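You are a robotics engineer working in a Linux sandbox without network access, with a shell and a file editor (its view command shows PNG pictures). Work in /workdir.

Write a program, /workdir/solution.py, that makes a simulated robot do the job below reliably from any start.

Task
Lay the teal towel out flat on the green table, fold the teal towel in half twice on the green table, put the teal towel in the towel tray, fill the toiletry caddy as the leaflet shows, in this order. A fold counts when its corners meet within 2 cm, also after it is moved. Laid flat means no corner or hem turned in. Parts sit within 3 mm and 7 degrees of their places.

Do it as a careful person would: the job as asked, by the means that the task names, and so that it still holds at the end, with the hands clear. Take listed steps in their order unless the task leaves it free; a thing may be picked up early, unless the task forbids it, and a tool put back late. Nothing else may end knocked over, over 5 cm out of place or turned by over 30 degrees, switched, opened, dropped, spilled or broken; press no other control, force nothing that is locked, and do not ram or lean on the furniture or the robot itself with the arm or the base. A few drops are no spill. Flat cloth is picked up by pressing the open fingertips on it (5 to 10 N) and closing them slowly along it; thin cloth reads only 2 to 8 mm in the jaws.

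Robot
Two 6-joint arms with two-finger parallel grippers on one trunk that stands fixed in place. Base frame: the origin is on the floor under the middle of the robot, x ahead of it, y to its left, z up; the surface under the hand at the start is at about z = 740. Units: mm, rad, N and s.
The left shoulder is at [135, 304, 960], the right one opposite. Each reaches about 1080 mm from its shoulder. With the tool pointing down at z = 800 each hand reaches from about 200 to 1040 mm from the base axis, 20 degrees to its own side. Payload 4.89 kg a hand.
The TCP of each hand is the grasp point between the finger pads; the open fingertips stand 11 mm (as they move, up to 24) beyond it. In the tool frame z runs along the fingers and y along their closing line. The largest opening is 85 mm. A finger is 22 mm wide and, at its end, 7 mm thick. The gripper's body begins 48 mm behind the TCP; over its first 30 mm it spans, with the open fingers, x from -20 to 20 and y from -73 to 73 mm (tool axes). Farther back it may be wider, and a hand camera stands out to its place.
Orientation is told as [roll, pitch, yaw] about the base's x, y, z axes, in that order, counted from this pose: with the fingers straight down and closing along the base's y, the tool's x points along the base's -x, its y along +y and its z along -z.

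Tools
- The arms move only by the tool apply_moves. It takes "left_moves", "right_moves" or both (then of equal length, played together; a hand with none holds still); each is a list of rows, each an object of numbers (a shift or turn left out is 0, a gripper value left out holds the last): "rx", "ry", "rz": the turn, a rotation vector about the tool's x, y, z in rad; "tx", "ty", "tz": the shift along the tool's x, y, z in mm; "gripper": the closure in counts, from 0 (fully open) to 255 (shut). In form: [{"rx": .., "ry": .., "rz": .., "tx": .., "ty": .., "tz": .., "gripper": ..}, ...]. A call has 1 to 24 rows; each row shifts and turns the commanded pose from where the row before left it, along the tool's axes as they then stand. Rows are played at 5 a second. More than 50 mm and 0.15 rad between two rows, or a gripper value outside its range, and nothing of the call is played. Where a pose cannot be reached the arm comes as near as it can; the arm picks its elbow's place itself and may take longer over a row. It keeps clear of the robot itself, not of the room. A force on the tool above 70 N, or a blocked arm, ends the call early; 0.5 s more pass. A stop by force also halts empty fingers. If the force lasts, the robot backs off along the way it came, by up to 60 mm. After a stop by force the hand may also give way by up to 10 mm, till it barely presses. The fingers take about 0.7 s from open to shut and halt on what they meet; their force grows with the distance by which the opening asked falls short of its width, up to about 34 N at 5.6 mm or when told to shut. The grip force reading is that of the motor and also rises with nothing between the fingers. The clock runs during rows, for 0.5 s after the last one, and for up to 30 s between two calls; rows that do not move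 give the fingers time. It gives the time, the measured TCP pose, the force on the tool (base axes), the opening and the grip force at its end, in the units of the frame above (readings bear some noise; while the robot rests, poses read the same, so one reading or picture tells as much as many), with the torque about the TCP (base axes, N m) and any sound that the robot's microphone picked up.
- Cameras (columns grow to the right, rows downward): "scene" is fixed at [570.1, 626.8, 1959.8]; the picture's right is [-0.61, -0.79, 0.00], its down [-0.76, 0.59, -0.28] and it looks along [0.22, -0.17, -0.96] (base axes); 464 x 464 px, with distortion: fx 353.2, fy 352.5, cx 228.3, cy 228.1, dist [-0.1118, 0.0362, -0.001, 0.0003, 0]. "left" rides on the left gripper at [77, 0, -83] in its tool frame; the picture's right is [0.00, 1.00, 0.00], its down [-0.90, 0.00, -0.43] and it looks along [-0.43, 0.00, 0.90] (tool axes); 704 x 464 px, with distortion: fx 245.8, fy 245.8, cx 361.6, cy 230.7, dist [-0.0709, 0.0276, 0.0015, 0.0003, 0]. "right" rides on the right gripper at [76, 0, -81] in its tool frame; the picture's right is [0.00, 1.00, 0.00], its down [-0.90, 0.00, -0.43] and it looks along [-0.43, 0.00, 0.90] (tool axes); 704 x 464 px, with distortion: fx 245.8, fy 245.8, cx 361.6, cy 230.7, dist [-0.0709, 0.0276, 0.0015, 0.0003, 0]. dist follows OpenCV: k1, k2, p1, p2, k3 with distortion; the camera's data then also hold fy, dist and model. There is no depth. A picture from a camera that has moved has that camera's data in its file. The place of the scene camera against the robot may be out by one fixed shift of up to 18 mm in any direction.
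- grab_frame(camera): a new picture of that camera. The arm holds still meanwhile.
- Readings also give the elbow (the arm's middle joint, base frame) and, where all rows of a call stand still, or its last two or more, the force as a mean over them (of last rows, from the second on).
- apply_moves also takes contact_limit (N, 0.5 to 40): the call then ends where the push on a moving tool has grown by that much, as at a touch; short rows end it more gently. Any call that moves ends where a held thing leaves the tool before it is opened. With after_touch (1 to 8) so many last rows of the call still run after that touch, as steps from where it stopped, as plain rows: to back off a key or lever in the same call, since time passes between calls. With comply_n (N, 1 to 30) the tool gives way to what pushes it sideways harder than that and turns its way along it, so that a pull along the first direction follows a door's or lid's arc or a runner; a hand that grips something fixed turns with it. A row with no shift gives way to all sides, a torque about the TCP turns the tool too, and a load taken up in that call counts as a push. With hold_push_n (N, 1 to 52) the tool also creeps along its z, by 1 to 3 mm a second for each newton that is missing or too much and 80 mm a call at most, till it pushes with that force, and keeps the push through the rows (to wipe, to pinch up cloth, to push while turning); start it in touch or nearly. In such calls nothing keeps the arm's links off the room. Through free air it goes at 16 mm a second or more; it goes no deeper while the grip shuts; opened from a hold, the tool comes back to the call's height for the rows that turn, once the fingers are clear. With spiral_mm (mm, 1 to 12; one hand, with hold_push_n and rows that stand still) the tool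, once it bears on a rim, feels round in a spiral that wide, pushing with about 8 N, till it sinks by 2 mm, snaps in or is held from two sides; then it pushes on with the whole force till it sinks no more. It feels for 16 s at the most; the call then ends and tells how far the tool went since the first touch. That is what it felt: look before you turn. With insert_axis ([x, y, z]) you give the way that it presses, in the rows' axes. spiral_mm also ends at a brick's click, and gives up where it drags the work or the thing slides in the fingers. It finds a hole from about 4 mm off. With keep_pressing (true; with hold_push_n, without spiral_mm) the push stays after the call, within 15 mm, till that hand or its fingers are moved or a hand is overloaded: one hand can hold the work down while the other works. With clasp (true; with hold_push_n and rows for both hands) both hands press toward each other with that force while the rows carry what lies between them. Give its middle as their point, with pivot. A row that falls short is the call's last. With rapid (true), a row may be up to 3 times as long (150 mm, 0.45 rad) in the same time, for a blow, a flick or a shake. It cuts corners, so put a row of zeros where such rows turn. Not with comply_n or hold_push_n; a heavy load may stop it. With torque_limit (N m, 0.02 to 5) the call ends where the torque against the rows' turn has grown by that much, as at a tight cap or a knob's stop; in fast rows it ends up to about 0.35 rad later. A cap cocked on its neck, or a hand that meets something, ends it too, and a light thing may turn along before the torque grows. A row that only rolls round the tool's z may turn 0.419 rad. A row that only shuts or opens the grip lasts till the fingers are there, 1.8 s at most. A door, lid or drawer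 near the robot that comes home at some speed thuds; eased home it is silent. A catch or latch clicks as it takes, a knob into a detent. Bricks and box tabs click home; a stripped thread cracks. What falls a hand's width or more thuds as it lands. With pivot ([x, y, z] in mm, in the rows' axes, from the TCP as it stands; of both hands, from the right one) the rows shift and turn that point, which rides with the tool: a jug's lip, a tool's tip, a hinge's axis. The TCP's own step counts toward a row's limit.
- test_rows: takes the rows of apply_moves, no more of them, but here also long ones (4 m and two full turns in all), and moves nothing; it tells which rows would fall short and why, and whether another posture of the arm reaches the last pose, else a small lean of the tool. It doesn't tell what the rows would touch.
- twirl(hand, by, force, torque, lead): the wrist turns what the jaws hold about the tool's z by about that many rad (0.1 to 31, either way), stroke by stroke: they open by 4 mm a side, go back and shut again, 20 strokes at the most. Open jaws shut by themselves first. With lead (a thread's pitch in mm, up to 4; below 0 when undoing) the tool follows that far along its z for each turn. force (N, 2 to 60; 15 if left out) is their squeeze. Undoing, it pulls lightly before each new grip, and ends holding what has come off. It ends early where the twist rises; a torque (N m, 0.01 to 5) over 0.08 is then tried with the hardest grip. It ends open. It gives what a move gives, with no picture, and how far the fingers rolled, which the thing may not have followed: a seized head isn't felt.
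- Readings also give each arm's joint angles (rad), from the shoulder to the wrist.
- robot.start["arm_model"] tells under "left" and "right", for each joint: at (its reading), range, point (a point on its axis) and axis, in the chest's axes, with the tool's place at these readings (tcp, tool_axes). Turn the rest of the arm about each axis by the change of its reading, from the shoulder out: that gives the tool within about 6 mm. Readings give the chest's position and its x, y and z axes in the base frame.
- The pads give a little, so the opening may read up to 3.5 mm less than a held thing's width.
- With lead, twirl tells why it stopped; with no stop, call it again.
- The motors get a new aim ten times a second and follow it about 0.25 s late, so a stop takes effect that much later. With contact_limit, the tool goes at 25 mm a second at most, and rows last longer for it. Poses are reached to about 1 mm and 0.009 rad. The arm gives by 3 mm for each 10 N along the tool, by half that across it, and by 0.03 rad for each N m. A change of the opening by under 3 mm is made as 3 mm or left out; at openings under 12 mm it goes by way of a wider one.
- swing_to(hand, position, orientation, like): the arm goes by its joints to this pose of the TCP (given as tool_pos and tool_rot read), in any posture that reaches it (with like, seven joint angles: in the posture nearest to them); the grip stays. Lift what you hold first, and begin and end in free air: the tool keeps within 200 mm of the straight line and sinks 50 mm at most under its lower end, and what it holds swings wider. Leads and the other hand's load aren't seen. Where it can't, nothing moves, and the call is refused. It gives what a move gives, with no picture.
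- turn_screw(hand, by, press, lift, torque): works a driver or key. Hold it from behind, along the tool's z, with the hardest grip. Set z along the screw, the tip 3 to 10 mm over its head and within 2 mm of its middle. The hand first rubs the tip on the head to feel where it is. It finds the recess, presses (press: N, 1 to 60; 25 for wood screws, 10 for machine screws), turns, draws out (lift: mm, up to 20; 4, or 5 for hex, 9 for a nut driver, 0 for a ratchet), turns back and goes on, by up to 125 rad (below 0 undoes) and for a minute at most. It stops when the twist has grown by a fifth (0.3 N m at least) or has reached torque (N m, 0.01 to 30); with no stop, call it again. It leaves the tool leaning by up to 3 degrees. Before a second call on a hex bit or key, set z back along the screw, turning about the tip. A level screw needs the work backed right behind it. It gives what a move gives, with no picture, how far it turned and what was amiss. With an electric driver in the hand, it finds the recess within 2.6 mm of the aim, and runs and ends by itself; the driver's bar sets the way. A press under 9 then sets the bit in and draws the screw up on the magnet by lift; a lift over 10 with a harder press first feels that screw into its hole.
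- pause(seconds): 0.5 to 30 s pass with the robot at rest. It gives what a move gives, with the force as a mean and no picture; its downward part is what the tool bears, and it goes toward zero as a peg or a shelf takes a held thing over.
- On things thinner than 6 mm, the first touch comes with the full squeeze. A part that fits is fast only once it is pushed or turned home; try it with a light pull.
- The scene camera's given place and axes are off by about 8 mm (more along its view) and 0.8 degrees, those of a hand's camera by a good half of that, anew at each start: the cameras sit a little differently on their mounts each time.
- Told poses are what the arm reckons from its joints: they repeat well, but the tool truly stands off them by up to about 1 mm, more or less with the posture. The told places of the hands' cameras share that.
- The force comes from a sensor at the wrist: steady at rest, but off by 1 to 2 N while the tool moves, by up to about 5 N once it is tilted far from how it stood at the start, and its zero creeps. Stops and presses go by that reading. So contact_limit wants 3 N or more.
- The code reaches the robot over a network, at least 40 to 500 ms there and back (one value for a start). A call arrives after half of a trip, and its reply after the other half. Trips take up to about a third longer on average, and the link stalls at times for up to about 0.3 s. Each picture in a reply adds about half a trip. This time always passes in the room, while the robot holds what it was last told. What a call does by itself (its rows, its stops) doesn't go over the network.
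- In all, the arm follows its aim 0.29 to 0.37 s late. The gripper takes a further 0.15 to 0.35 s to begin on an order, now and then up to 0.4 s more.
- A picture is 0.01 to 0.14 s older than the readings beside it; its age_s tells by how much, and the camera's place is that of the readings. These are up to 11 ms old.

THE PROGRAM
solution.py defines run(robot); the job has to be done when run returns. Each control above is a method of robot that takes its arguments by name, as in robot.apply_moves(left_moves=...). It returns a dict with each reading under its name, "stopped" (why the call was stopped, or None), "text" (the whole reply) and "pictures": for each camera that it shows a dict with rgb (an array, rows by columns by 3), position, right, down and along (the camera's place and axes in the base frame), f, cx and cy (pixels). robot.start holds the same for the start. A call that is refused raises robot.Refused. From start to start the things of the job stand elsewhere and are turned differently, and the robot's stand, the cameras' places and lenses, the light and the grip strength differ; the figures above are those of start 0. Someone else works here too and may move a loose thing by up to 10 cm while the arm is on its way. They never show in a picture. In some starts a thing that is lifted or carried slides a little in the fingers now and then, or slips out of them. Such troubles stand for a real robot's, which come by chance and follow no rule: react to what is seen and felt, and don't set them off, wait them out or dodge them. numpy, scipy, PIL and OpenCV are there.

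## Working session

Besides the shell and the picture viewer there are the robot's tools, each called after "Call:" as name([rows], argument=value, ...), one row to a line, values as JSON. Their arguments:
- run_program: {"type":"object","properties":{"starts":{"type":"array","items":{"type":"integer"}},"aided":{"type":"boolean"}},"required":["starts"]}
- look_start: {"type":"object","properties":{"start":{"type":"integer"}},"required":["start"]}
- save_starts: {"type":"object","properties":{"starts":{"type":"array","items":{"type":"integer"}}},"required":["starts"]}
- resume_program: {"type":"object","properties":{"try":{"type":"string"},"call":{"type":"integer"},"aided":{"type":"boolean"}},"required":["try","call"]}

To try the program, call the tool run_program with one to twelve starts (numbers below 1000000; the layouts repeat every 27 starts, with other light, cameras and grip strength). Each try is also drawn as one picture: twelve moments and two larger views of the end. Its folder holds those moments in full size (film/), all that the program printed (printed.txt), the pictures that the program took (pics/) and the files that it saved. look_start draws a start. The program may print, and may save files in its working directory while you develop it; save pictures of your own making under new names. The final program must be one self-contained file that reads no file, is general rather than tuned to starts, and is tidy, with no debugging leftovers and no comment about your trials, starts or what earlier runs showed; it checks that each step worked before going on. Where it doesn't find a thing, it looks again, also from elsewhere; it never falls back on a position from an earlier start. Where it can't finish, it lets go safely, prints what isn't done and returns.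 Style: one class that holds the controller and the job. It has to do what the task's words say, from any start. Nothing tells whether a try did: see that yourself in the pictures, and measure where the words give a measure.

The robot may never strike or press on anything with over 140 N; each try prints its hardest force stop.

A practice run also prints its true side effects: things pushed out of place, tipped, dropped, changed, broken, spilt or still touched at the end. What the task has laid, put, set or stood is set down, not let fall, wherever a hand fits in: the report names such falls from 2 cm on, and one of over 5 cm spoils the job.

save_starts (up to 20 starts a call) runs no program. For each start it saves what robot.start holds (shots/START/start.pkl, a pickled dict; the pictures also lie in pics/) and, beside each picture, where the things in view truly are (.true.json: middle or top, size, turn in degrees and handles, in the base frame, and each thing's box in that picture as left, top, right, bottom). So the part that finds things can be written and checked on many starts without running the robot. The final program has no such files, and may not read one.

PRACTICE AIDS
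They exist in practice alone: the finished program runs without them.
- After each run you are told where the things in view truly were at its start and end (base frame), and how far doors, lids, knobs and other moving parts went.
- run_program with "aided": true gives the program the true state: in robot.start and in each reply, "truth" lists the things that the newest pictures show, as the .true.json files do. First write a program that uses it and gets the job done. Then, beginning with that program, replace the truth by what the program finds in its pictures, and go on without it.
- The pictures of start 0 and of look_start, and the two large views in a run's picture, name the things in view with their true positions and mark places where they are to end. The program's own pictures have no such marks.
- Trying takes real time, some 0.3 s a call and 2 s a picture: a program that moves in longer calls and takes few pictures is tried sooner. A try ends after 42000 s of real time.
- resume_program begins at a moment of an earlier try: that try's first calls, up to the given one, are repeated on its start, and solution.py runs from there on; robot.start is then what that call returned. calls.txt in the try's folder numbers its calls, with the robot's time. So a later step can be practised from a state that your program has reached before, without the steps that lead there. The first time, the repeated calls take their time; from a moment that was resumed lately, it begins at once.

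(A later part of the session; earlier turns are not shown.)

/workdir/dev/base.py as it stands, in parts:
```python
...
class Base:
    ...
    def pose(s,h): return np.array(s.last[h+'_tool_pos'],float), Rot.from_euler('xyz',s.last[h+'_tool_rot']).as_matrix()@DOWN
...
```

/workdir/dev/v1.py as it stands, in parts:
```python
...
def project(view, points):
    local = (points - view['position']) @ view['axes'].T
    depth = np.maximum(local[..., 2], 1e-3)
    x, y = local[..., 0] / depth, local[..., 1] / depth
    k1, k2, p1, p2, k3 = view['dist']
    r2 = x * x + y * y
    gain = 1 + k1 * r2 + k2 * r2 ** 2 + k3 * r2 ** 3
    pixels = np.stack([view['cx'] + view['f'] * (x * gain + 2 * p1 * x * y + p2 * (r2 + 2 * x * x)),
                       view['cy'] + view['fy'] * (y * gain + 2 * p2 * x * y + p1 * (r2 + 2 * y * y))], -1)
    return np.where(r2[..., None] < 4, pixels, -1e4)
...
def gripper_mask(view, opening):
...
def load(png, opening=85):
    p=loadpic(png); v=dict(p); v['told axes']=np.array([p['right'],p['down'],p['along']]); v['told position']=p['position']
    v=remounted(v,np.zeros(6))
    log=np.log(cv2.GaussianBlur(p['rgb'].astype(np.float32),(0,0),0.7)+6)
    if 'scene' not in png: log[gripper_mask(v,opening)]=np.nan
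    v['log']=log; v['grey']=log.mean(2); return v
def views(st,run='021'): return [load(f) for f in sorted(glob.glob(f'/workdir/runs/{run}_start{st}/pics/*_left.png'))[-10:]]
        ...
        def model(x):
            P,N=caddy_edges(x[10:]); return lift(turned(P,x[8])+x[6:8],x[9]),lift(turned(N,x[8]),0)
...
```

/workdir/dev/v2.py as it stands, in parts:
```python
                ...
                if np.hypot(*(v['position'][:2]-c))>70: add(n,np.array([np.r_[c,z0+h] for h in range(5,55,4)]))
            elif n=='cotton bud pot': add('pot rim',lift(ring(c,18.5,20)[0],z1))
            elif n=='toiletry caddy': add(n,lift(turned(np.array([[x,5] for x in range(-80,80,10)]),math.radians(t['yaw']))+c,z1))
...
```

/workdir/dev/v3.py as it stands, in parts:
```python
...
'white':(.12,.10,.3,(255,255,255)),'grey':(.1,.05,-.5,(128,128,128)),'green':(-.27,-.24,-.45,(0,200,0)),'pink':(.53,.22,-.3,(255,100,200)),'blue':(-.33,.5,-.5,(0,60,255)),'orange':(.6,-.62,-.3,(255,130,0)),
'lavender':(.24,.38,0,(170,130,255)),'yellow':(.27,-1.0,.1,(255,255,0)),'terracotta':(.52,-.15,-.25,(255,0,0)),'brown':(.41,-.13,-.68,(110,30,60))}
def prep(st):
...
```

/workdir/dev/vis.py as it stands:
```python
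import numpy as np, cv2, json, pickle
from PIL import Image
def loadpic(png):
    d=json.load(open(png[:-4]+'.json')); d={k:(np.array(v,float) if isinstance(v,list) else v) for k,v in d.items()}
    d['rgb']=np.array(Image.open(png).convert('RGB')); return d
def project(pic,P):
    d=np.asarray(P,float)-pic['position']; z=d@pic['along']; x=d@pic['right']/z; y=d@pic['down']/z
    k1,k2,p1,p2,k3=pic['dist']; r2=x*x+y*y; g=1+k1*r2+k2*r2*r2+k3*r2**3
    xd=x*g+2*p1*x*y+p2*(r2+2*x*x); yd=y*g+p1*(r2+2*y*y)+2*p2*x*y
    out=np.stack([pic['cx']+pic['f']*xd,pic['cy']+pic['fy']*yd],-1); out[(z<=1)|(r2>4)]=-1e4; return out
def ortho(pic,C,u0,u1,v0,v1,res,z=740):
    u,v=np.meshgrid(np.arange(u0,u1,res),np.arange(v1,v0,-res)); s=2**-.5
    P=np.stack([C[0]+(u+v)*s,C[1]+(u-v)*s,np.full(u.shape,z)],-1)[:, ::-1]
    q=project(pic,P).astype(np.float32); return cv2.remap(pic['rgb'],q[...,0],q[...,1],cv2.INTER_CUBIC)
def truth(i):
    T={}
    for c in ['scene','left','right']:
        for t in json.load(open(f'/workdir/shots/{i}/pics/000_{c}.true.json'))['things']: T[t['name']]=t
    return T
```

View /workdir/pics/a.png

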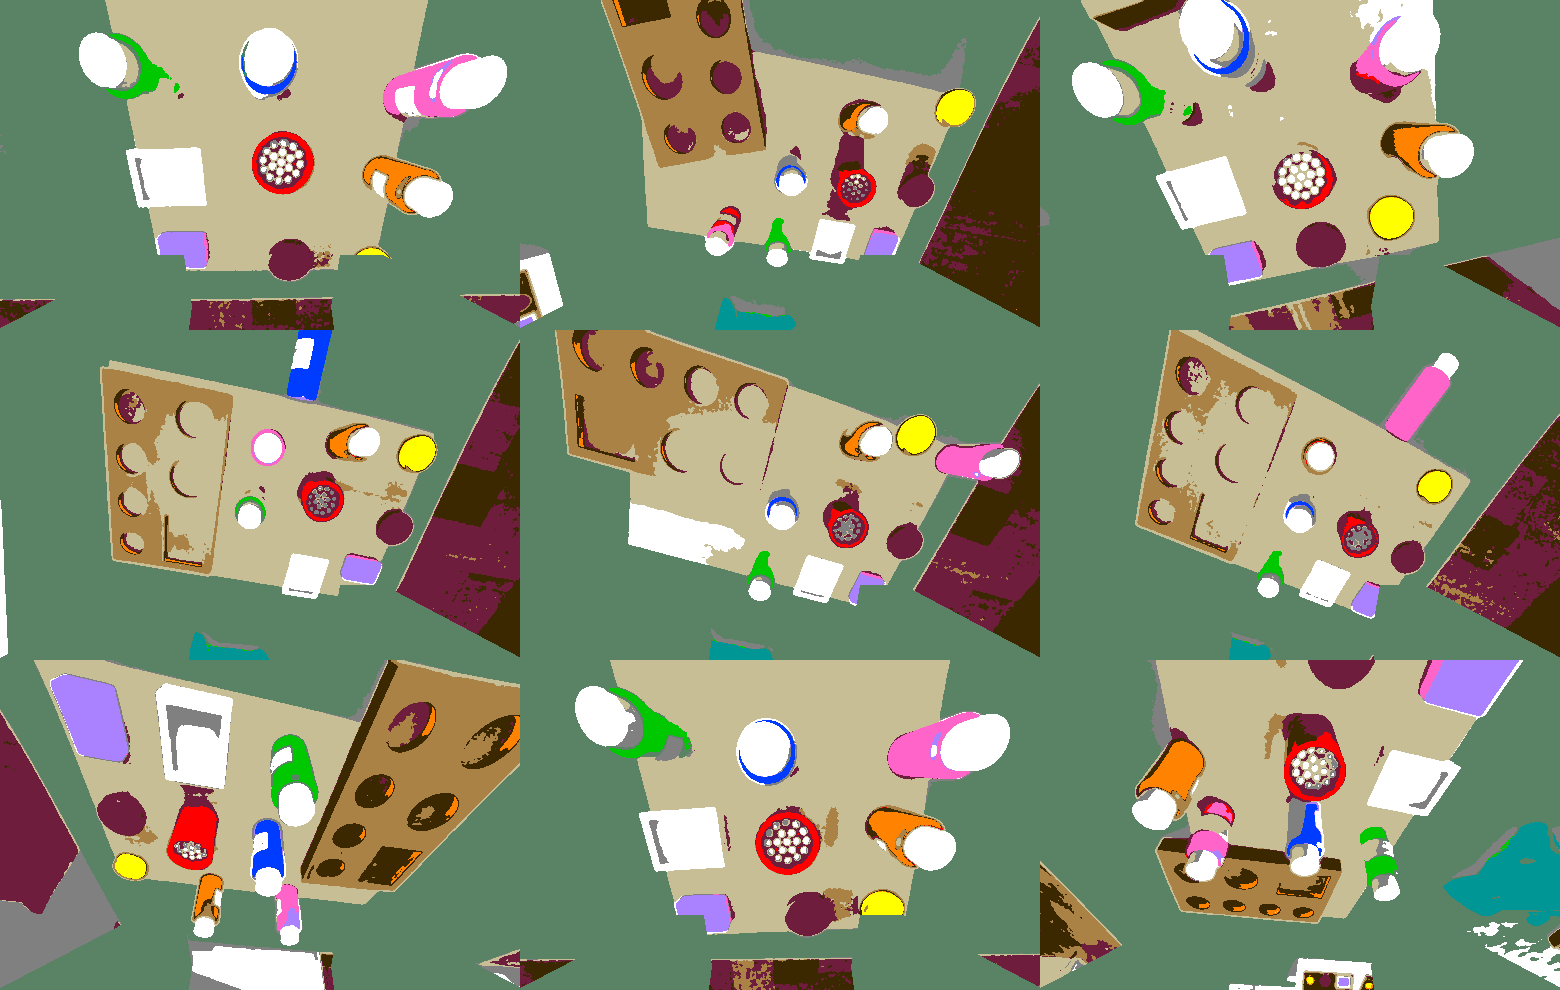

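View /workdir/pics/b.png

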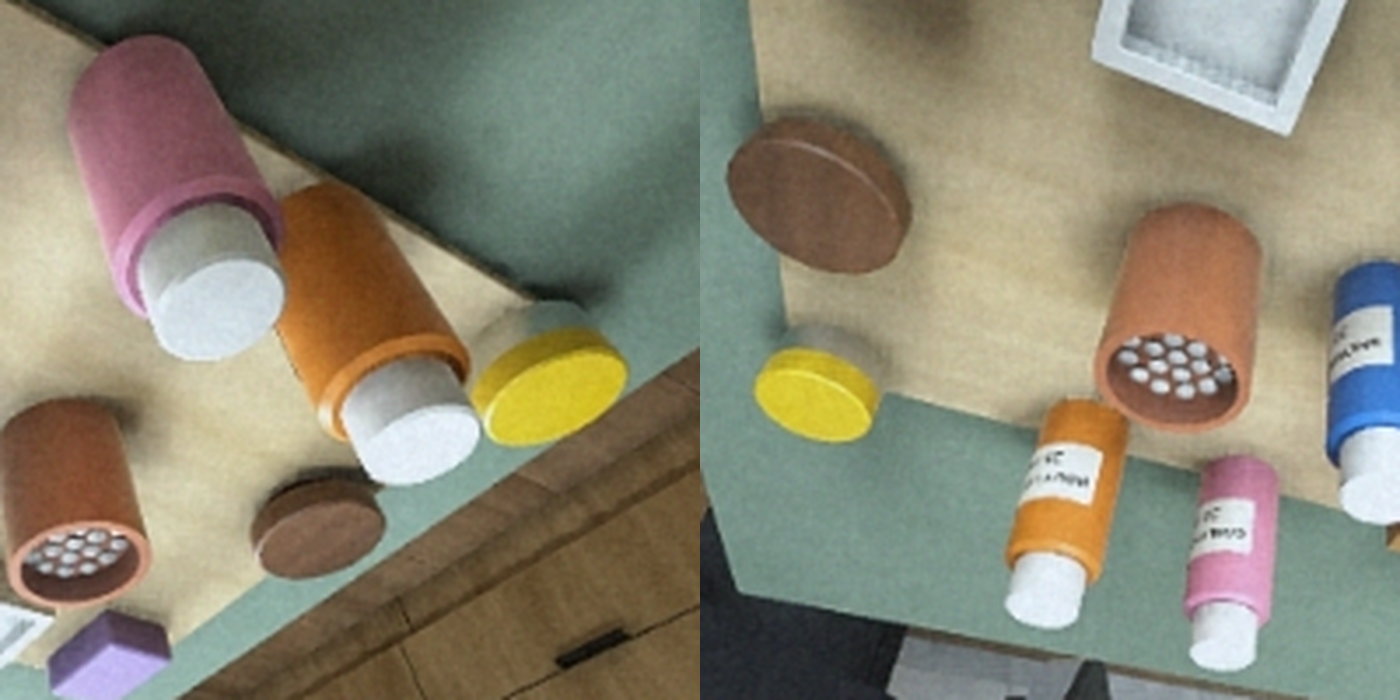

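```bash
cd /workdir; cat > src/00_head.py <<'E'
"""Lay a towel flat, fold it twice, put it in its tray and fill a toiletry caddy.

Lengths are in mm and angles in rad. Towel work is planned in table coordinates (u, v):
u runs along the near edge toward the tray, v runs into the table from that edge.
"""
import math
from collections import namedtuple

import cv2
import numpy as np
from scipy import ndimage, optimize
from scipy.spatial.transform import Rotation

PI = math.pi
UP = np.array([0.0, 0.0, 1.0])

# Robot
HANDS = ('left', 'right')
TOOL_DOWN = np.diag([-1.0, 1.0, -1.0])
ARM_BASE = {'left': np.array([60.0, 420.0, 960.0]), 'right': np.array([60.0, -420.0, 960.0])}
MAX_STRETCH = 812.0
MAX_WRIST = 2.9
TIP = 23.0

# Colours as log(R/G), log(B/G), log(G), each relative to the table top
PALETTE = {
    'table': (0, 0, -.1), 'teal': (-.39, .11, -.4), 'board': (.23, -.11, -.1), 'wood': (.33, -.28, 0),
    'dark wood': (.38, -.38, -.8), 'white': (.12, .1, .3), 'grey': (.1, .05, -.5), 'green': (-.27, -.24, -.45),
    'pink': (.53, .22, -.3), 'blue': (-.33, .5, -.5), 'orange': (.6, -.62, -.3), 'lavender': (.24, .38, 0),
    'yellow': (.27, -1, .1), 'terracotta': (.52, -.15, -.25), 'brown': (.41, -.13, -.68)}

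# Caddy: x runs from the leaflet's left to its right, y from front to back
BOARD_HEIGHT = 9.0
CADDY_SIZE = (200.0, 122.0)
CADDY_HEIGHT = 20.0
POCKET_DEPTH = 12.0
POCKET_PLAY = 1.2
BOTTLE_WIDTH = 30.0
BOTTLE_BODY = 62.0

# top: diameter or sides of the top face; foot: the same of what enters a pocket;
# hold: how far the fingertips reach down from the top; seat: height of the foot over the pocket's floor
Part = namedtuple('Part', 'name colour top foot height hold place seat')
PARTS = (
    Part('shampoo', 'green', (23,), (30,), 77, 12, (-72, 35), 0),
    Part('conditioner', 'pink', (23,), (30,), 77, 12, (-24, 35), 0),
    Part('shower gel', 'blue', (23,), (30,), 77, 12, (24, 35), 0),
    Part('body lotion', 'orange', (23,), (30,), 77, 12, (72, 35), 0),
    Part('lip balm tin', 'yellow', (34,), (34,), 23, 8, (72, -27), 0),
    Part('cotton bud pot', 'terracotta', (40,), (40,), 50, 18, (14, -27), 0),
    Part('soap dish', 'white', (58, 46), (58, 46), 20, 6.5, (-60, -27), 0),
    Part('pot lid', 'brown', (42,), None, 17, 7, (14, -27), 42),
    Part('soap', 'lavender', (44, 32), None, 19, 7, (-60, -27), 4))
BOTTLES = PARTS[:4]


# ---------------------------------------------------------------- geometry

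def wrap(angle, period=2 * PI):
    return (angle + period / 2) % period - period / 2


def unit(angle):
    return np.stack([np.cos(angle), np.sin(angle)], -1)


def bearing(vector):
    return math.atan2(vector[1], vector[0])


def norm(vectors):
    return np.linalg.norm(vectors, axis=-1)


def turned(points, angle):
    cos, sin = math.cos(angle), math.sin(angle)
    return np.asarray(points, float) @ np.array([[cos, sin], [-sin, cos]])


def raised(points, z):
    points = np.asarray(points, float)
    return np.concatenate([points, np.broadcast_to(z, points.shape[:-1])[..., None]], -1)


def grid(centre, half, pitch):
    steps = np.arange(-half, half + pitch / 2, pitch)
    return np.stack(np.meshgrid(steps, steps), -1) + centre


def outline(size, count=32):
    """Points and outward normals of a circle (one size) or a rectangle (two), about the origin."""
    if len(size) == 1:
        normals = unit(np.arange(count) * 2 * PI / count)
        return normals * size[0] / 2, normals
    normals = np.repeat(unit(np.arange(4) * PI / 2), count // 4, 0)
    sideways = np.tile(np.linspace(-.7, .7, count // 4), 4)[:, None] * turned(normals, PI / 2)
    return (normals + sideways) * size / 2, normals


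def outside(points, size):
    """How far points lie outside a circle or rectangle about the origin; negative within."""
    if len(size) == 1:
        return norm(points) - size[0] / 2
    return (np.abs(points) - np.divide(size, 2)).max(-1)


def attitude(yaw, lean=(0, 0)):
    """Tool axes for a yaw and a lean (a level vector: where the fingers tilt to, and by how much)."""
    turn = Rotation.from_rotvec([lean[1], -lean[0], 0]) * Rotation.from_rotvec([0, 0, yaw])
    return turn.as_matrix() @ TOOL_DOWN


def posture(hand, position, axes):
    """Stretch of the arm, its azimuth and the turn of its last joint for a tool pose."""
    wrist = position - 242 * axes[:, 2] - ARM_BASE[hand]
    radius = math.sqrt(max(wrist[0] ** 2 + wrist[1] ** 2 - 134 ** 2, 1))
    azimuth = bearing(wrist) + math.atan2(134, radius) * (1 if hand == 'left' else -1)
    outward = raised(unit(azimuth), 0)
    link = np.cross(axes[:, 2], np.cross(UP, outward))
    link /= norm(link)
    turn = math.atan2(np.cross(link, axes[:, 0]) @ axes[:, 2], -link @ axes[:, 0])
    return math.hypot(radius - 100 * link @ outward, wrist[2] - 100 * link[2]), azimuth, turn


def coordinates(hand, position, axes):
    """A pose as position, yaw and lean, the yaw unwrapped so that blending stays in the wrist's range."""
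    level = norm(axes[:2, 2])
    lean = axes[:2, 2] * math.atan2(level, -axes[2, 2]) / max(level, 1e-9)
    spin = (attitude(0, lean) @ TOOL_DOWN).T @ axes @ TOOL_DOWN
    _, azimuth, turn = posture(hand, position, axes)
    return np.r_[position, azimuth + turn + wrap(bearing(spin[:, 0]) - azimuth - turn), lean]


# ---------------------------------------------------------------- pictures

def remounted(view, error):
    """The view with its camera shifted and turned by a mount error, in the camera's own axes."""
    position, axes = view['told']
    return dict(view, position=position + error[:3] @ axes, axes=Rotation.from_rotvec(error[3:]).as_matrix() @ axes)


def project(view, points):
    local = (points - view['position']) @ view['axes'].T
    depth = np.maximum(local[..., 2], 1e-3)
    x, y = local[..., 0] / depth, local[..., 1] / depth
    k1, k2, p1, p2, k3 = view['dist']
    r2 = x * x + y * y
    gain = 1 + k1 * r2 + k2 * r2 ** 2 + k3 * r2 ** 3
    pixels = np.stack([view['cx'] + view['f'] * (x * gain + 2 * p1 * x * y + p2 * (r2 + 2 * x * x)),
                       view['cy'] + view['fy'] * (y * gain + 2 * p2 * x * y + p1 * (r2 + 2 * y * y))], -1)
    return np.where(r2[..., None] < 4, pixels, -1e4)


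def sample(view, image, points):
    """An image's values where points (rows by columns by 3) appear; NaN where they are out of sight."""
    return cv2.remap(image, project(view, points).astype(np.float32), None, cv2.INTER_LINEAR,
                     borderMode=cv2.BORDER_CONSTANT, borderValue=(np.nan,) * 4)


def share(views, colours, points):
    """In what share of the views that see them the points have one of these colours."""
    wanted = [list(PALETTE).index(colour) for colour in colours]
    seen = np.array([sample(view, np.where(view['hidden'], np.nan, np.isin(view['label'], wanted)).astype(np.float32),
                            points) for view in views])
    return np.nansum(seen, 0) / np.maximum(np.isfinite(seen).sum(0), 1)


def find_edges(view, points, normals, reach, rising):
    """Search across an outline for its edge; gives which points have one, its pixels and its pixel normals."""
    steps = np.arange(-reach - .5, reach + .6, .25)
    profiles = sample(view, view['contrast'], points[:, None] + steps[:, None] * normals[:, None])
    slopes = ndimage.gaussian_filter1d(np.nan_to_num(profiles), 2, axis=1, order=1, mode='nearest') * 4
    strength = slopes[..., 0] if rising else norm(slopes)
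    rows, best = np.arange(len(points)), strength[:, 2:-2].argmax(1) + 2
    before, peak, after = (strength[rows, best + shift] for shift in (-1, 0, 1))
    found = np.isfinite(profiles).all((1, 2)) & (peak >= np.maximum(before, after)) & (peak > (2 if rising else 5))
    offsets = steps[best] + .125 * np.clip((before - after) / (before - 2 * peak + after - 1e-9), -1, 1)
    edge = (points + offsets[:, None] * normals)[found]
    pixels = project(view, edge)
    across = turned(project(view, edge + .1 * np.cross(normals[found], UP)) - pixels, PI / 2)
    return found, pixels, across / norm(across)[:, None]


def fit_outline(views, model, guess, slack, reaches, rising=False, far_side=False, mount=False):
    """Fit model(parameters) -> (points, normals) to the edges in the views.

    slack holds each parameter's expected spread about the guess. With mount, the last six parameters
    are the camera's mount error. Gives the parameters and the share of the outline that agrees.
    """
    def cameras(x):
        return [remounted(view, x[-6:]) for view in views] if mount else views

    def misses(x):
        points = model(x)[0]
        return np.concatenate([((project(view, points[used]) - pixels) * across).sum(1)
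                               for view, (used, pixels, across) in zip(cameras(x), edges)])

    fitted = guess = np.array(guess, float)
    for reach in reaches:
        points, normals = model(fitted)
        edges, sought = [], 0
        for view in cameras(fitted):
            sight = points - view['position']
            facing = (sight * normals).sum(1) > -.08 * norm(sight) if far_side else np.ones(len(points), bool)
            used = np.flatnonzero(facing & np.isfinite(sample(view, view['contrast'], points[None])[0, :, 0]))
            if len(used):
                found, pixels, across = find_edges(view, points[used], normals[used], reach, rising)
                edges.append((used[found], pixels, across))
            else:
                edges.append((used, np.zeros((0, 2)), np.zeros((0, 2))))
            sought += len(used)
        fitted = optimize.least_squares(lambda x: np.r_[misses(x), (x - guess) / slack * .3], fitted, x_scale=slack,
                                        loss='cauchy', f_scale=reach / 3).x
    return fitted, (np.abs(misses(fitted)) < .7).sum() / max(sought, 24)


def flat_model(points, normals):
    """Model of a level outline with the parameters x, y, z, yaw."""
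    return lambda x: (raised(turned(points, x[3]) + x[:2], x[2]), raised(turned(normals, x[3]), 0))


def best_matches(area, size, pitch, count):
    """Where a circle or rectangle is best filled by an area and has least of it around: (row, column), yaw."""
    cells = grid(0, pitch * math.ceil((norm(size) / 2 + 7) / pitch), pitch)
    yaws = np.arange(0, PI, PI / 24) if len(size) == 2 else [0.0]
    scores = []
    for yaw in yaws:
        gap = outside(turned(cells, -yaw), size)
        within, around = gap < -1, (gap > 1.5) & (gap < 6)
        scores.append(cv2.filter2D(area, -1, within / within.sum() - around / around.sum(), borderType=cv2.BORDER_CONSTANT))
    return np.max(scores, 0), np.asarray(yaws)[np.argmax(scores, 0)]
E
cat > dev/v4.py <<'E'
import sys,glob,pickle,time
sys.path.insert(0,'/workdir/dev')
exec(open('/workdir/src/00_head.py').read())
from vis import loadpic, truth
from PIL import Image
import v1
np.set_printoptions(precision=1,suppress=True,linewidth=200)
cal=pickle.load(open('/workdir/dev/cal021.pkl','rb'))
U=np.array([1,1])/2**.5; Vv=np.array([1,-1])/2**.5
def mk(png,err,tab=None):
    p=loadpic(png); v=remounted(dict(p,told=(p['position'],np.array([p['right'],p['down'],p['along']]))),err)
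    v['hidden']=v1.gripper_mask(v,85)
    rgb=cv2.GaussianBlur(p['rgb'].astype(np.float32),(0,0),.7); rgb[v['hidden']]=np.nan
    v['contrast']=rgb@np.float32([[1/3,1,0],[1/3,-1,-1],[1/3,0,1]]); v['tint']=np.log(rgb+6)@np.float32([[1,0,0],[-1,-1,1],[0,1,0]])
    return v
def prep(st):
    V=[mk(f,cal[st][:6]) for f in sorted(glob.glob(f'/workdir/runs/021_start{st}/pics/*_left.png'))[-10:]]; T=truth(st); C=np.array(T['green table']['top'][:2])
    v=V[0]; g=grid(np.array(T['toiletries board']['centre'][:2]),330,10); tv=(g-C)@Vv
    tab=np.nanmedian(sample(v,v['tint'],raised(g,740))[(tv>-400)&(tv<80)&((abs((g-C)@U+330)>130)|(tv>0))&((g-C)@U>-630)],0)
    for v in V:
        t=np.nan_to_num(v['tint']-tab); v['label']=np.argmin([norm((t-p)*[1,1,.22]) for p in PALETTE.values()],0)
    return V,T,C
def find_part(V,part,centre,half,allowed):
    pitch=2.0 if half>60 else 1.0; cells=grid(centre,half,pitch); out=[]
    for base in (749,740):
        top=base+part.height
        if part in BOTTLES:
            score,yaws=best_matches(share(V,['white'],raised(cells,top)),part.top,pitch,3)
            body=cv2.GaussianBlur(share(V,[part.colour],raised(cells,base+56)),(0,0),10/pitch); score=score*np.minimum(body*4,1)
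        else:
            area=share(V,[part.colour],raised(cells,top))
            if part.colour=='terracotta': area=np.maximum(area,cv2.morphologyEx(area,cv2.MORPH_CLOSE,cv2.getStructuringElement(cv2.MORPH_ELLIPSE,(int(36/pitch)|1,)*2)))
            score,yaws=best_matches(area,part.top,pitch,3)
        score=np.where(allowed(cells),score,0)
        for _ in range(2):
            i=np.unravel_index(score.argmax(),score.shape); s=score[i]
            if s<.15: break
            x,q=fit_outline(V,flat_model(*outline(part.top)),np.r_[cells[i],top,yaws[i]],np.array([5,5,4,.1]),(3,2,1.2),far_side=True)
            out.append((s*q,s,q,x)); score[norm(cells-cells[i])<25]=0
    return sorted(out,key=lambda o:-o[0])
NAMES=['shampoo bottle','conditioner bottle','shower gel bottle','body lotion bottle','lip balm tin','cotton bud pot','soap dish','pot lid','lavender soap']
if __name__=='__main__':
  for st in map(int,sys.argv[1:]):
    V,T,C=prep(st); c=cal[st]; t=time.time(); line=[]
    allowed=lambda g:((g-C)@Vv>-415)&((g-C)@Vv<100)&(outside(turned(g-c[6:8],-c[8]),CADDY_SIZE)>5)
    for part,n in zip(PARTS,NAMES):
        o=find_part([V[k] for k in (0,1,3,8)],part,np.array(T['toiletries board']['centre'][:2]),260,allowed)
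        if not o: line.append('%s: none'%n[:7]); continue
        _,s,q,x=o[0]; e=np.r_[x[:2]-T[n]['centre'][:2],x[2]-T[n]['foot_top_z'][1]]; other=[k[0] for k in o if norm(k[3][:2]-x[:2])>10]
        line.append('%s %.2f %.2f/%.2f %s%s'%(n[:4],s,q,max(other+[0]),e,' %.1f'%wrap(math.degrees(x[3])-T[n]['yaw'],180) if len(part.top)==2 else ''))
    print(st,'%.1fs'%(time.time()-t),' | '.join(line))
E
cd dev; python3 v4.py 0 1 2 3 4 5 6 7 8 9 12 13
```

```text
0 2.0s sham 0.76 0.85/0.00 [ 0.9 -0.9  0.3] | cond 0.80 0.95/0.00 [ 0.7 -1.2 -0.4] | show 0.43 0.87/0.00 [ 1.1 -0.8 -1.1] | body 0.82 0.98/0.00 [-0.3 -1.  -0.8] | lip  0.90 1.00/0.00 [-1.4 -0.6 -1.5] | cott 0.79 0.95/0.00 [ 0.6 -0.4  0.5] | soap 0.94 1.00/0.12 [ 0.2 -0.3  0.9] 0.3 | pot  0.85 1.00/0.07 [-1.   0.1 -2. ] | lave 0.86 0.97/0.01 [ 0.6  0.3 -2.5] 0.8
1 1.9s sham 0.83 0.91/0.00 [-0.3 -0.1 -2.1] | cond 0.87 1.00/0.00 [ 0.3  0.3 -1. ] | show 0.45 0.92/0.00 [-0.3 -0.4 -2.8] | body 0.69 0.97/0.00 [ 0.6  0.2 -1. ] | lip  0.92 0.96/0.00 [-0.5 -0.  -1.4] | cott 0.82 0.99/0.00 [ 0.1 -0.4 -0.7] | soap 0.91 1.00/0.21 [ 0.1  0.1 -0.9] 0.0 | pot  0.80 0.94/0.06 [-1.1  0.4 -1.7] | lave 0.90 0.90/0.04 [-0.1  1.3 -4.3] -0.0
2 2.1s sham 0.73 0.93/0.00 [ 0.9 -0.5 -1.5] | cond 0.76 0.96/0.00 [ 0.7 -0.2 -1.3] | show 0.43 0.95/0.00 [ 0.9 -0.5 -1.7] | body 0.62 1.00/0.00 [ 1.5 -0.1 -0.3] | lip  0.89 1.00/0.00 [ 1.3 -0.3 -0.8] | cott 0.80 0.82/0.07 [-0.9 -1.8 -0.5] | soap 0.86 1.00/0.23 [ 1.2 -0.5 -0.6] -0.0 | pot  0.83 0.99/0.29 [ 0.5  0.3 -1.5] | lave 0.93 0.84/0.04 [ 0.8 -1.4 -2.1] 0.3
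3 1.9s sham 0.73 0.85/0.00 [-0.   0.2 -0.4] | cond 0.65 0.96/0.00 [-0.1  0.5 -0.4] | show 0.32 0.88/0.00 [ 0.5  0.4 -1.2] | body 0.72 0.96/0.00 [ 0.5 -0.3 -0. ] | lip  0.97 1.00/0.00 [-0.7 -0.1 -0.9] | cott 0.54 0.67/0.00 [-0.5 -1.6  0. ] | soap 0.96 0.97/0.13 [-0.4  0.3  1.2] -0.6 | pot  0.90 0.99/0.00 [-0.  -0.3 -0.7] | lave 0.90 0.82/0.06 [ 0.4  0.9 -1.7] -0.4
4 2.0s sham 0.77 0.93/0.00 [ 0.7 -0.5 -1.1] | cond 0.88 1.00/0.00 [0.4 0.6 0.2] | show 0.41 0.96/0.00 [ 0.3  0.4 -1.2] | body 0.89 0.98/0.00 [1.2 0.6 0.8] | lip  0.90 0.98/0.00 [1.7 0.1 0.5] | cott 0.77 0.95/0.00 [0.2 0.1 0.1] | soap 0.95 0.99/0.07 [ 0.2 -0.1  0.3] -0.2 | pot  0.88 0.99/0.07 [ 0.3  0.3 -0.9] | lave 0.89 0.97/0.06 [ 0.8  1.  -3.6] -0.3
5 2.1s sham 0.45 0.96/0.00 [ 0.  -0.2 -1. ] | cond 0.90 0.97/0.00 [ 0.9 -0.2 -0.5] | show 0.20 0.34/0.07 [31.1 25.5 36.6] | body 0.86 1.00/0.00 [0.8 0.1 0.8] | lip  0.94 1.00/0.00 [ 1.  -0.6  0.3] | cott 0.77 1.00/0.00 [ 0.3 -0.3  0.3] | soap 0.96 0.97/0.14 [ 1.  -0.9  0.6] -0.0 | pot  0.85 1.00/0.02 [ 0.6 -0.9 -0.9] | lave 0.91 0.86/0.09 [ 0.8 -0.8 -1.8] -0.3
6 2.0s sham 0.74 0.93/0.00 [-0.2  0.4 -1.1] | cond 0.86 0.95/0.00 [ 0.   0.6 -1.2] | show 0.35 0.85/0.00 [-0.1 -0.2 -1.1] | body 0.91 1.00/0.00 [0.1 0.1 1.2] | lip  0.95 0.95/0.00 [1.3 0.1 1.8] | cott 0.83 0.83/0.00 [-2.1 -0.8  0.5] | soap 0.95 1.00/0.13 [0.6 0.2 0.9] -0.1 | pot  0.86 0.95/0.00 [-0.1  0.2 -1. ] | lave 0.89 0.84/0.05 [ 1.1 -2.2  1.6] -0.4
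7 2.1s sham 0.85 0.91/0.00 [-0.5  0.3 -0.9] | cond 0.85 0.96/0.00 [ 0.   0.2 -0.3] | show 0.52 1.00/0.00 [-0.2 -0.2 -0.9] | body 0.84 1.00/0.00 [ 0.  -0.   0.1] | lip  0.92 0.98/0.00 [-0.2 -0.4  0.4] | cott 0.77 0.98/0.00 [-0.3  0.2  1.2] | soap 0.92 0.99/0.09 [-0.6 -0.3  0.5] -0.1 | pot  0.83 0.99/0.05 [-0.7 -0.6 -0.6] | lave 0.84 0.97/0.03 [-0.7  0.7 -2.9] 0.1
8 1.9s sham 0.72 0.95/0.00 [ 1.1 -0.4 -1.2] | cond 0.85 0.95/0.00 [ 0.5 -0.5 -0.2] | show 0.36 0.93/0.00 [ 1.  -0.4 -1.7] | body 0.73 1.00/0.00 [ 0.9  0.3 -0.2] | lip  0.94 1.00/0.00 [ 1.5 -0.1 -0.4] | cott 0.82 0.82/0.00 [-0.1 -1.7  1.2] | soap 0.96 1.00/0.13 [ 0.6 -0.2  0.7] -0.2 | pot  0.92 0.99/0.07 [ 0.7 -0.3 -1.3] | lave 0.91 0.97/0.07 [ 1.2  0.7 -3.2] -0.5
9 2.0s sham 0.82 0.90/0.00 [ 0.1 -0.4 -1.8] | cond 0.80 1.00/0.00 [ 0.1 -0.4 -0.9] | show 0.46 0.93/0.00 [-0.  -0.6 -1.8] | body 0.83 0.96/0.00 [ 0.6 -0.7 -0.4] | lip  0.89 0.98/0.00 [-0.2 -0.6 -0.8] | cott 0.74 1.00/0.00 [ 0.3 -0.2 -0.7] | soap 0.95 0.99/0.13 [ 0.3 -0.7  0.5] -0.2 | pot  0.85 0.99/0.00 [ 0.1 -0.7 -1.8] | lave 0.89 0.97/0.02 [ 0.5 -0.5 -2.5] -0.2
12 2.2s sham 0.78 0.91/0.00 [ 0.1 -0.2 -0.6] | cond 0.40 0.97/0.00 [ 1.2 -0.4  0.3] | show 0.42 0.94/0.00 [ 0.3 -0.1 -1.4] | body 0.47 1.00/0.00 [ 0.6 -0.7 -0.3] | lip  0.92 0.96/0.00 [1.1 0.1 0.1] | cott 0.85 0.77/0.00 [-0.3 -1.6  1.8] | soap 0.92 1.00/0.08 [ 0.5 -0.4  1.2] 0.1 | pot  0.86 0.95/0.02 [-0.1 -0.7 -0.4] | lave 0.88 0.84/0.08 [ 0.9  0.  -1.4] -0.1
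13 2.0s sham 0.79 0.94/0.00 [-0.4 -0.3 -1.8] | conditi: none | show 0.43 0.95/0.00 [-0.4 -0.4 -2.2] | body 0.37 0.98/0.00 [-0.5  0.4 -1.1] | lip  0.94 1.00/0.00 [-0.5  0.4 -0.1] | cott 0.83 0.87/0.00 [-2.3 -1.3 -0.4] | soap 0.97 0.99/0.11 [-1.2  0.3 -0.4] 0.0 | pot  0.90 0.99/0.07 [-1.9  0.4 -1.8] | lave 0.87 0.97/0.03 [-1.   1.2 -3.6] 0.4
```

```bash
cd /workdir; cat > dev/v5.py <<'E'
from v4 import *
ims=[]
for st in range(14):
    p=loadpic(f'/workdir/shots/{st}/pics/000_scene.png'); v=remounted(dict(p,told=(p['position'],np.array([p['right'],p['down'],p['along']]))),np.zeros(6))
    rgb=cv2.GaussianBlur(p['rgb'].astype(np.float32),(0,0),.7); tint=np.log(rgb+6)@np.float32([[1,0,0],[-1,-1,1],[0,1,0]])
    green=(-(tint[...,0]+tint[...,1])>.13)&(abs(tint[...,0]-tint[...,1])<.25)&(tint[...,2]>4.3)
    ref=np.median(tint[green],0)
    cells=grid((900,200),1000,5); t=sample(v,tint,raised(cells,740))-ref
    m=(norm(t[...,:2])<.06)&(abs(t[...,2])<.6); m=ndimage.binary_opening(m,iterations=2); l,n=ndimage.label(m); m=l==np.bincount(l[m]).argmax()
    (cx,cy),(a,b),ang=cv2.minAreaRect(cells[m].astype(np.float32)); T=truth(st)
    print(st,np.round(ref,2).tolist(),np.array([cx,cy])-T['green table']['top'][:2],round(a),round(b),round(ang,1))
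    im=np.nan_to_num(sample(v,rgb,raised(cells,740))).astype(np.uint8); im[m]=im[m]//2+np.uint8([0,0,120]); ims.append(im[40:360,40:360])
ims.append(ims[0]*0)
Image.fromarray(np.vstack([np.hstack(ims[i:i+5]) for i in (0,5,10)])).save('/workdir/pics/a.png')
E
cd dev; python3 v5.py
```

```text
0 [-0.15000000596046448, -0.09000000357627869, 5.230000019073486] [19.5 -7.5] 1301 849 45.0
1 [-0.10000000149011612, -0.09000000357627869, 5.320000171661377] [ -8.6 -14.9] 1281 836 45.5
2 [-0.1599999964237213, -0.07000000029802322, 5.119999885559082] [5.4 3.9] 1300 841 45.8
3 [-0.14000000059604645, -0.10000000149011612, 5.429999828338623] [ -1.9 -24.6] 1309 854 46.6
4 [-0.07999999821186066, -0.12999999523162842, 5.269999980926514] [9.3 2.5] 1309 848 45.5
5 [-0.15000000596046448, -0.10999999940395355, 5.25] [-0.2  3.2] 1287 838 45.0
6 [-0.10000000149011612, -0.14000000059604645, 5.400000095367432] [  1.9 -31.7] 1315 851 45.3
7 [-0.11999999731779099, -0.07999999821186066, 5.139999866485596] [10.8 -3.8] 1301 852 45.0
8 [-0.11999999731779099, -0.09000000357627869, 5.119999885559082] [19.5 -2.5] 1280 841 45.0
9 [-0.09000000357627869, -0.10999999940395355, 5.179999828338623] [20.7 -2.1] 1294 845 45.5
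10 [-0.14000000059604645, -0.07000000029802322, 5.170000076293945] [-3.4 -1.4] 1283 831 44.4
11 [-0.05999999865889549, -0.11999999731779099, 5.269999980926514] [18.3 -3.8] 1312 856 45.0
12 [-0.14000000059604645, -0.11999999731779099, 5.309999942779541] [-20.5  -5.5] 1308 849 45.0
13 [-0.14000000059604645, -0.05999999865889549, 5.150000095367432] [14.6  3.7] 1305 848 45.4
```

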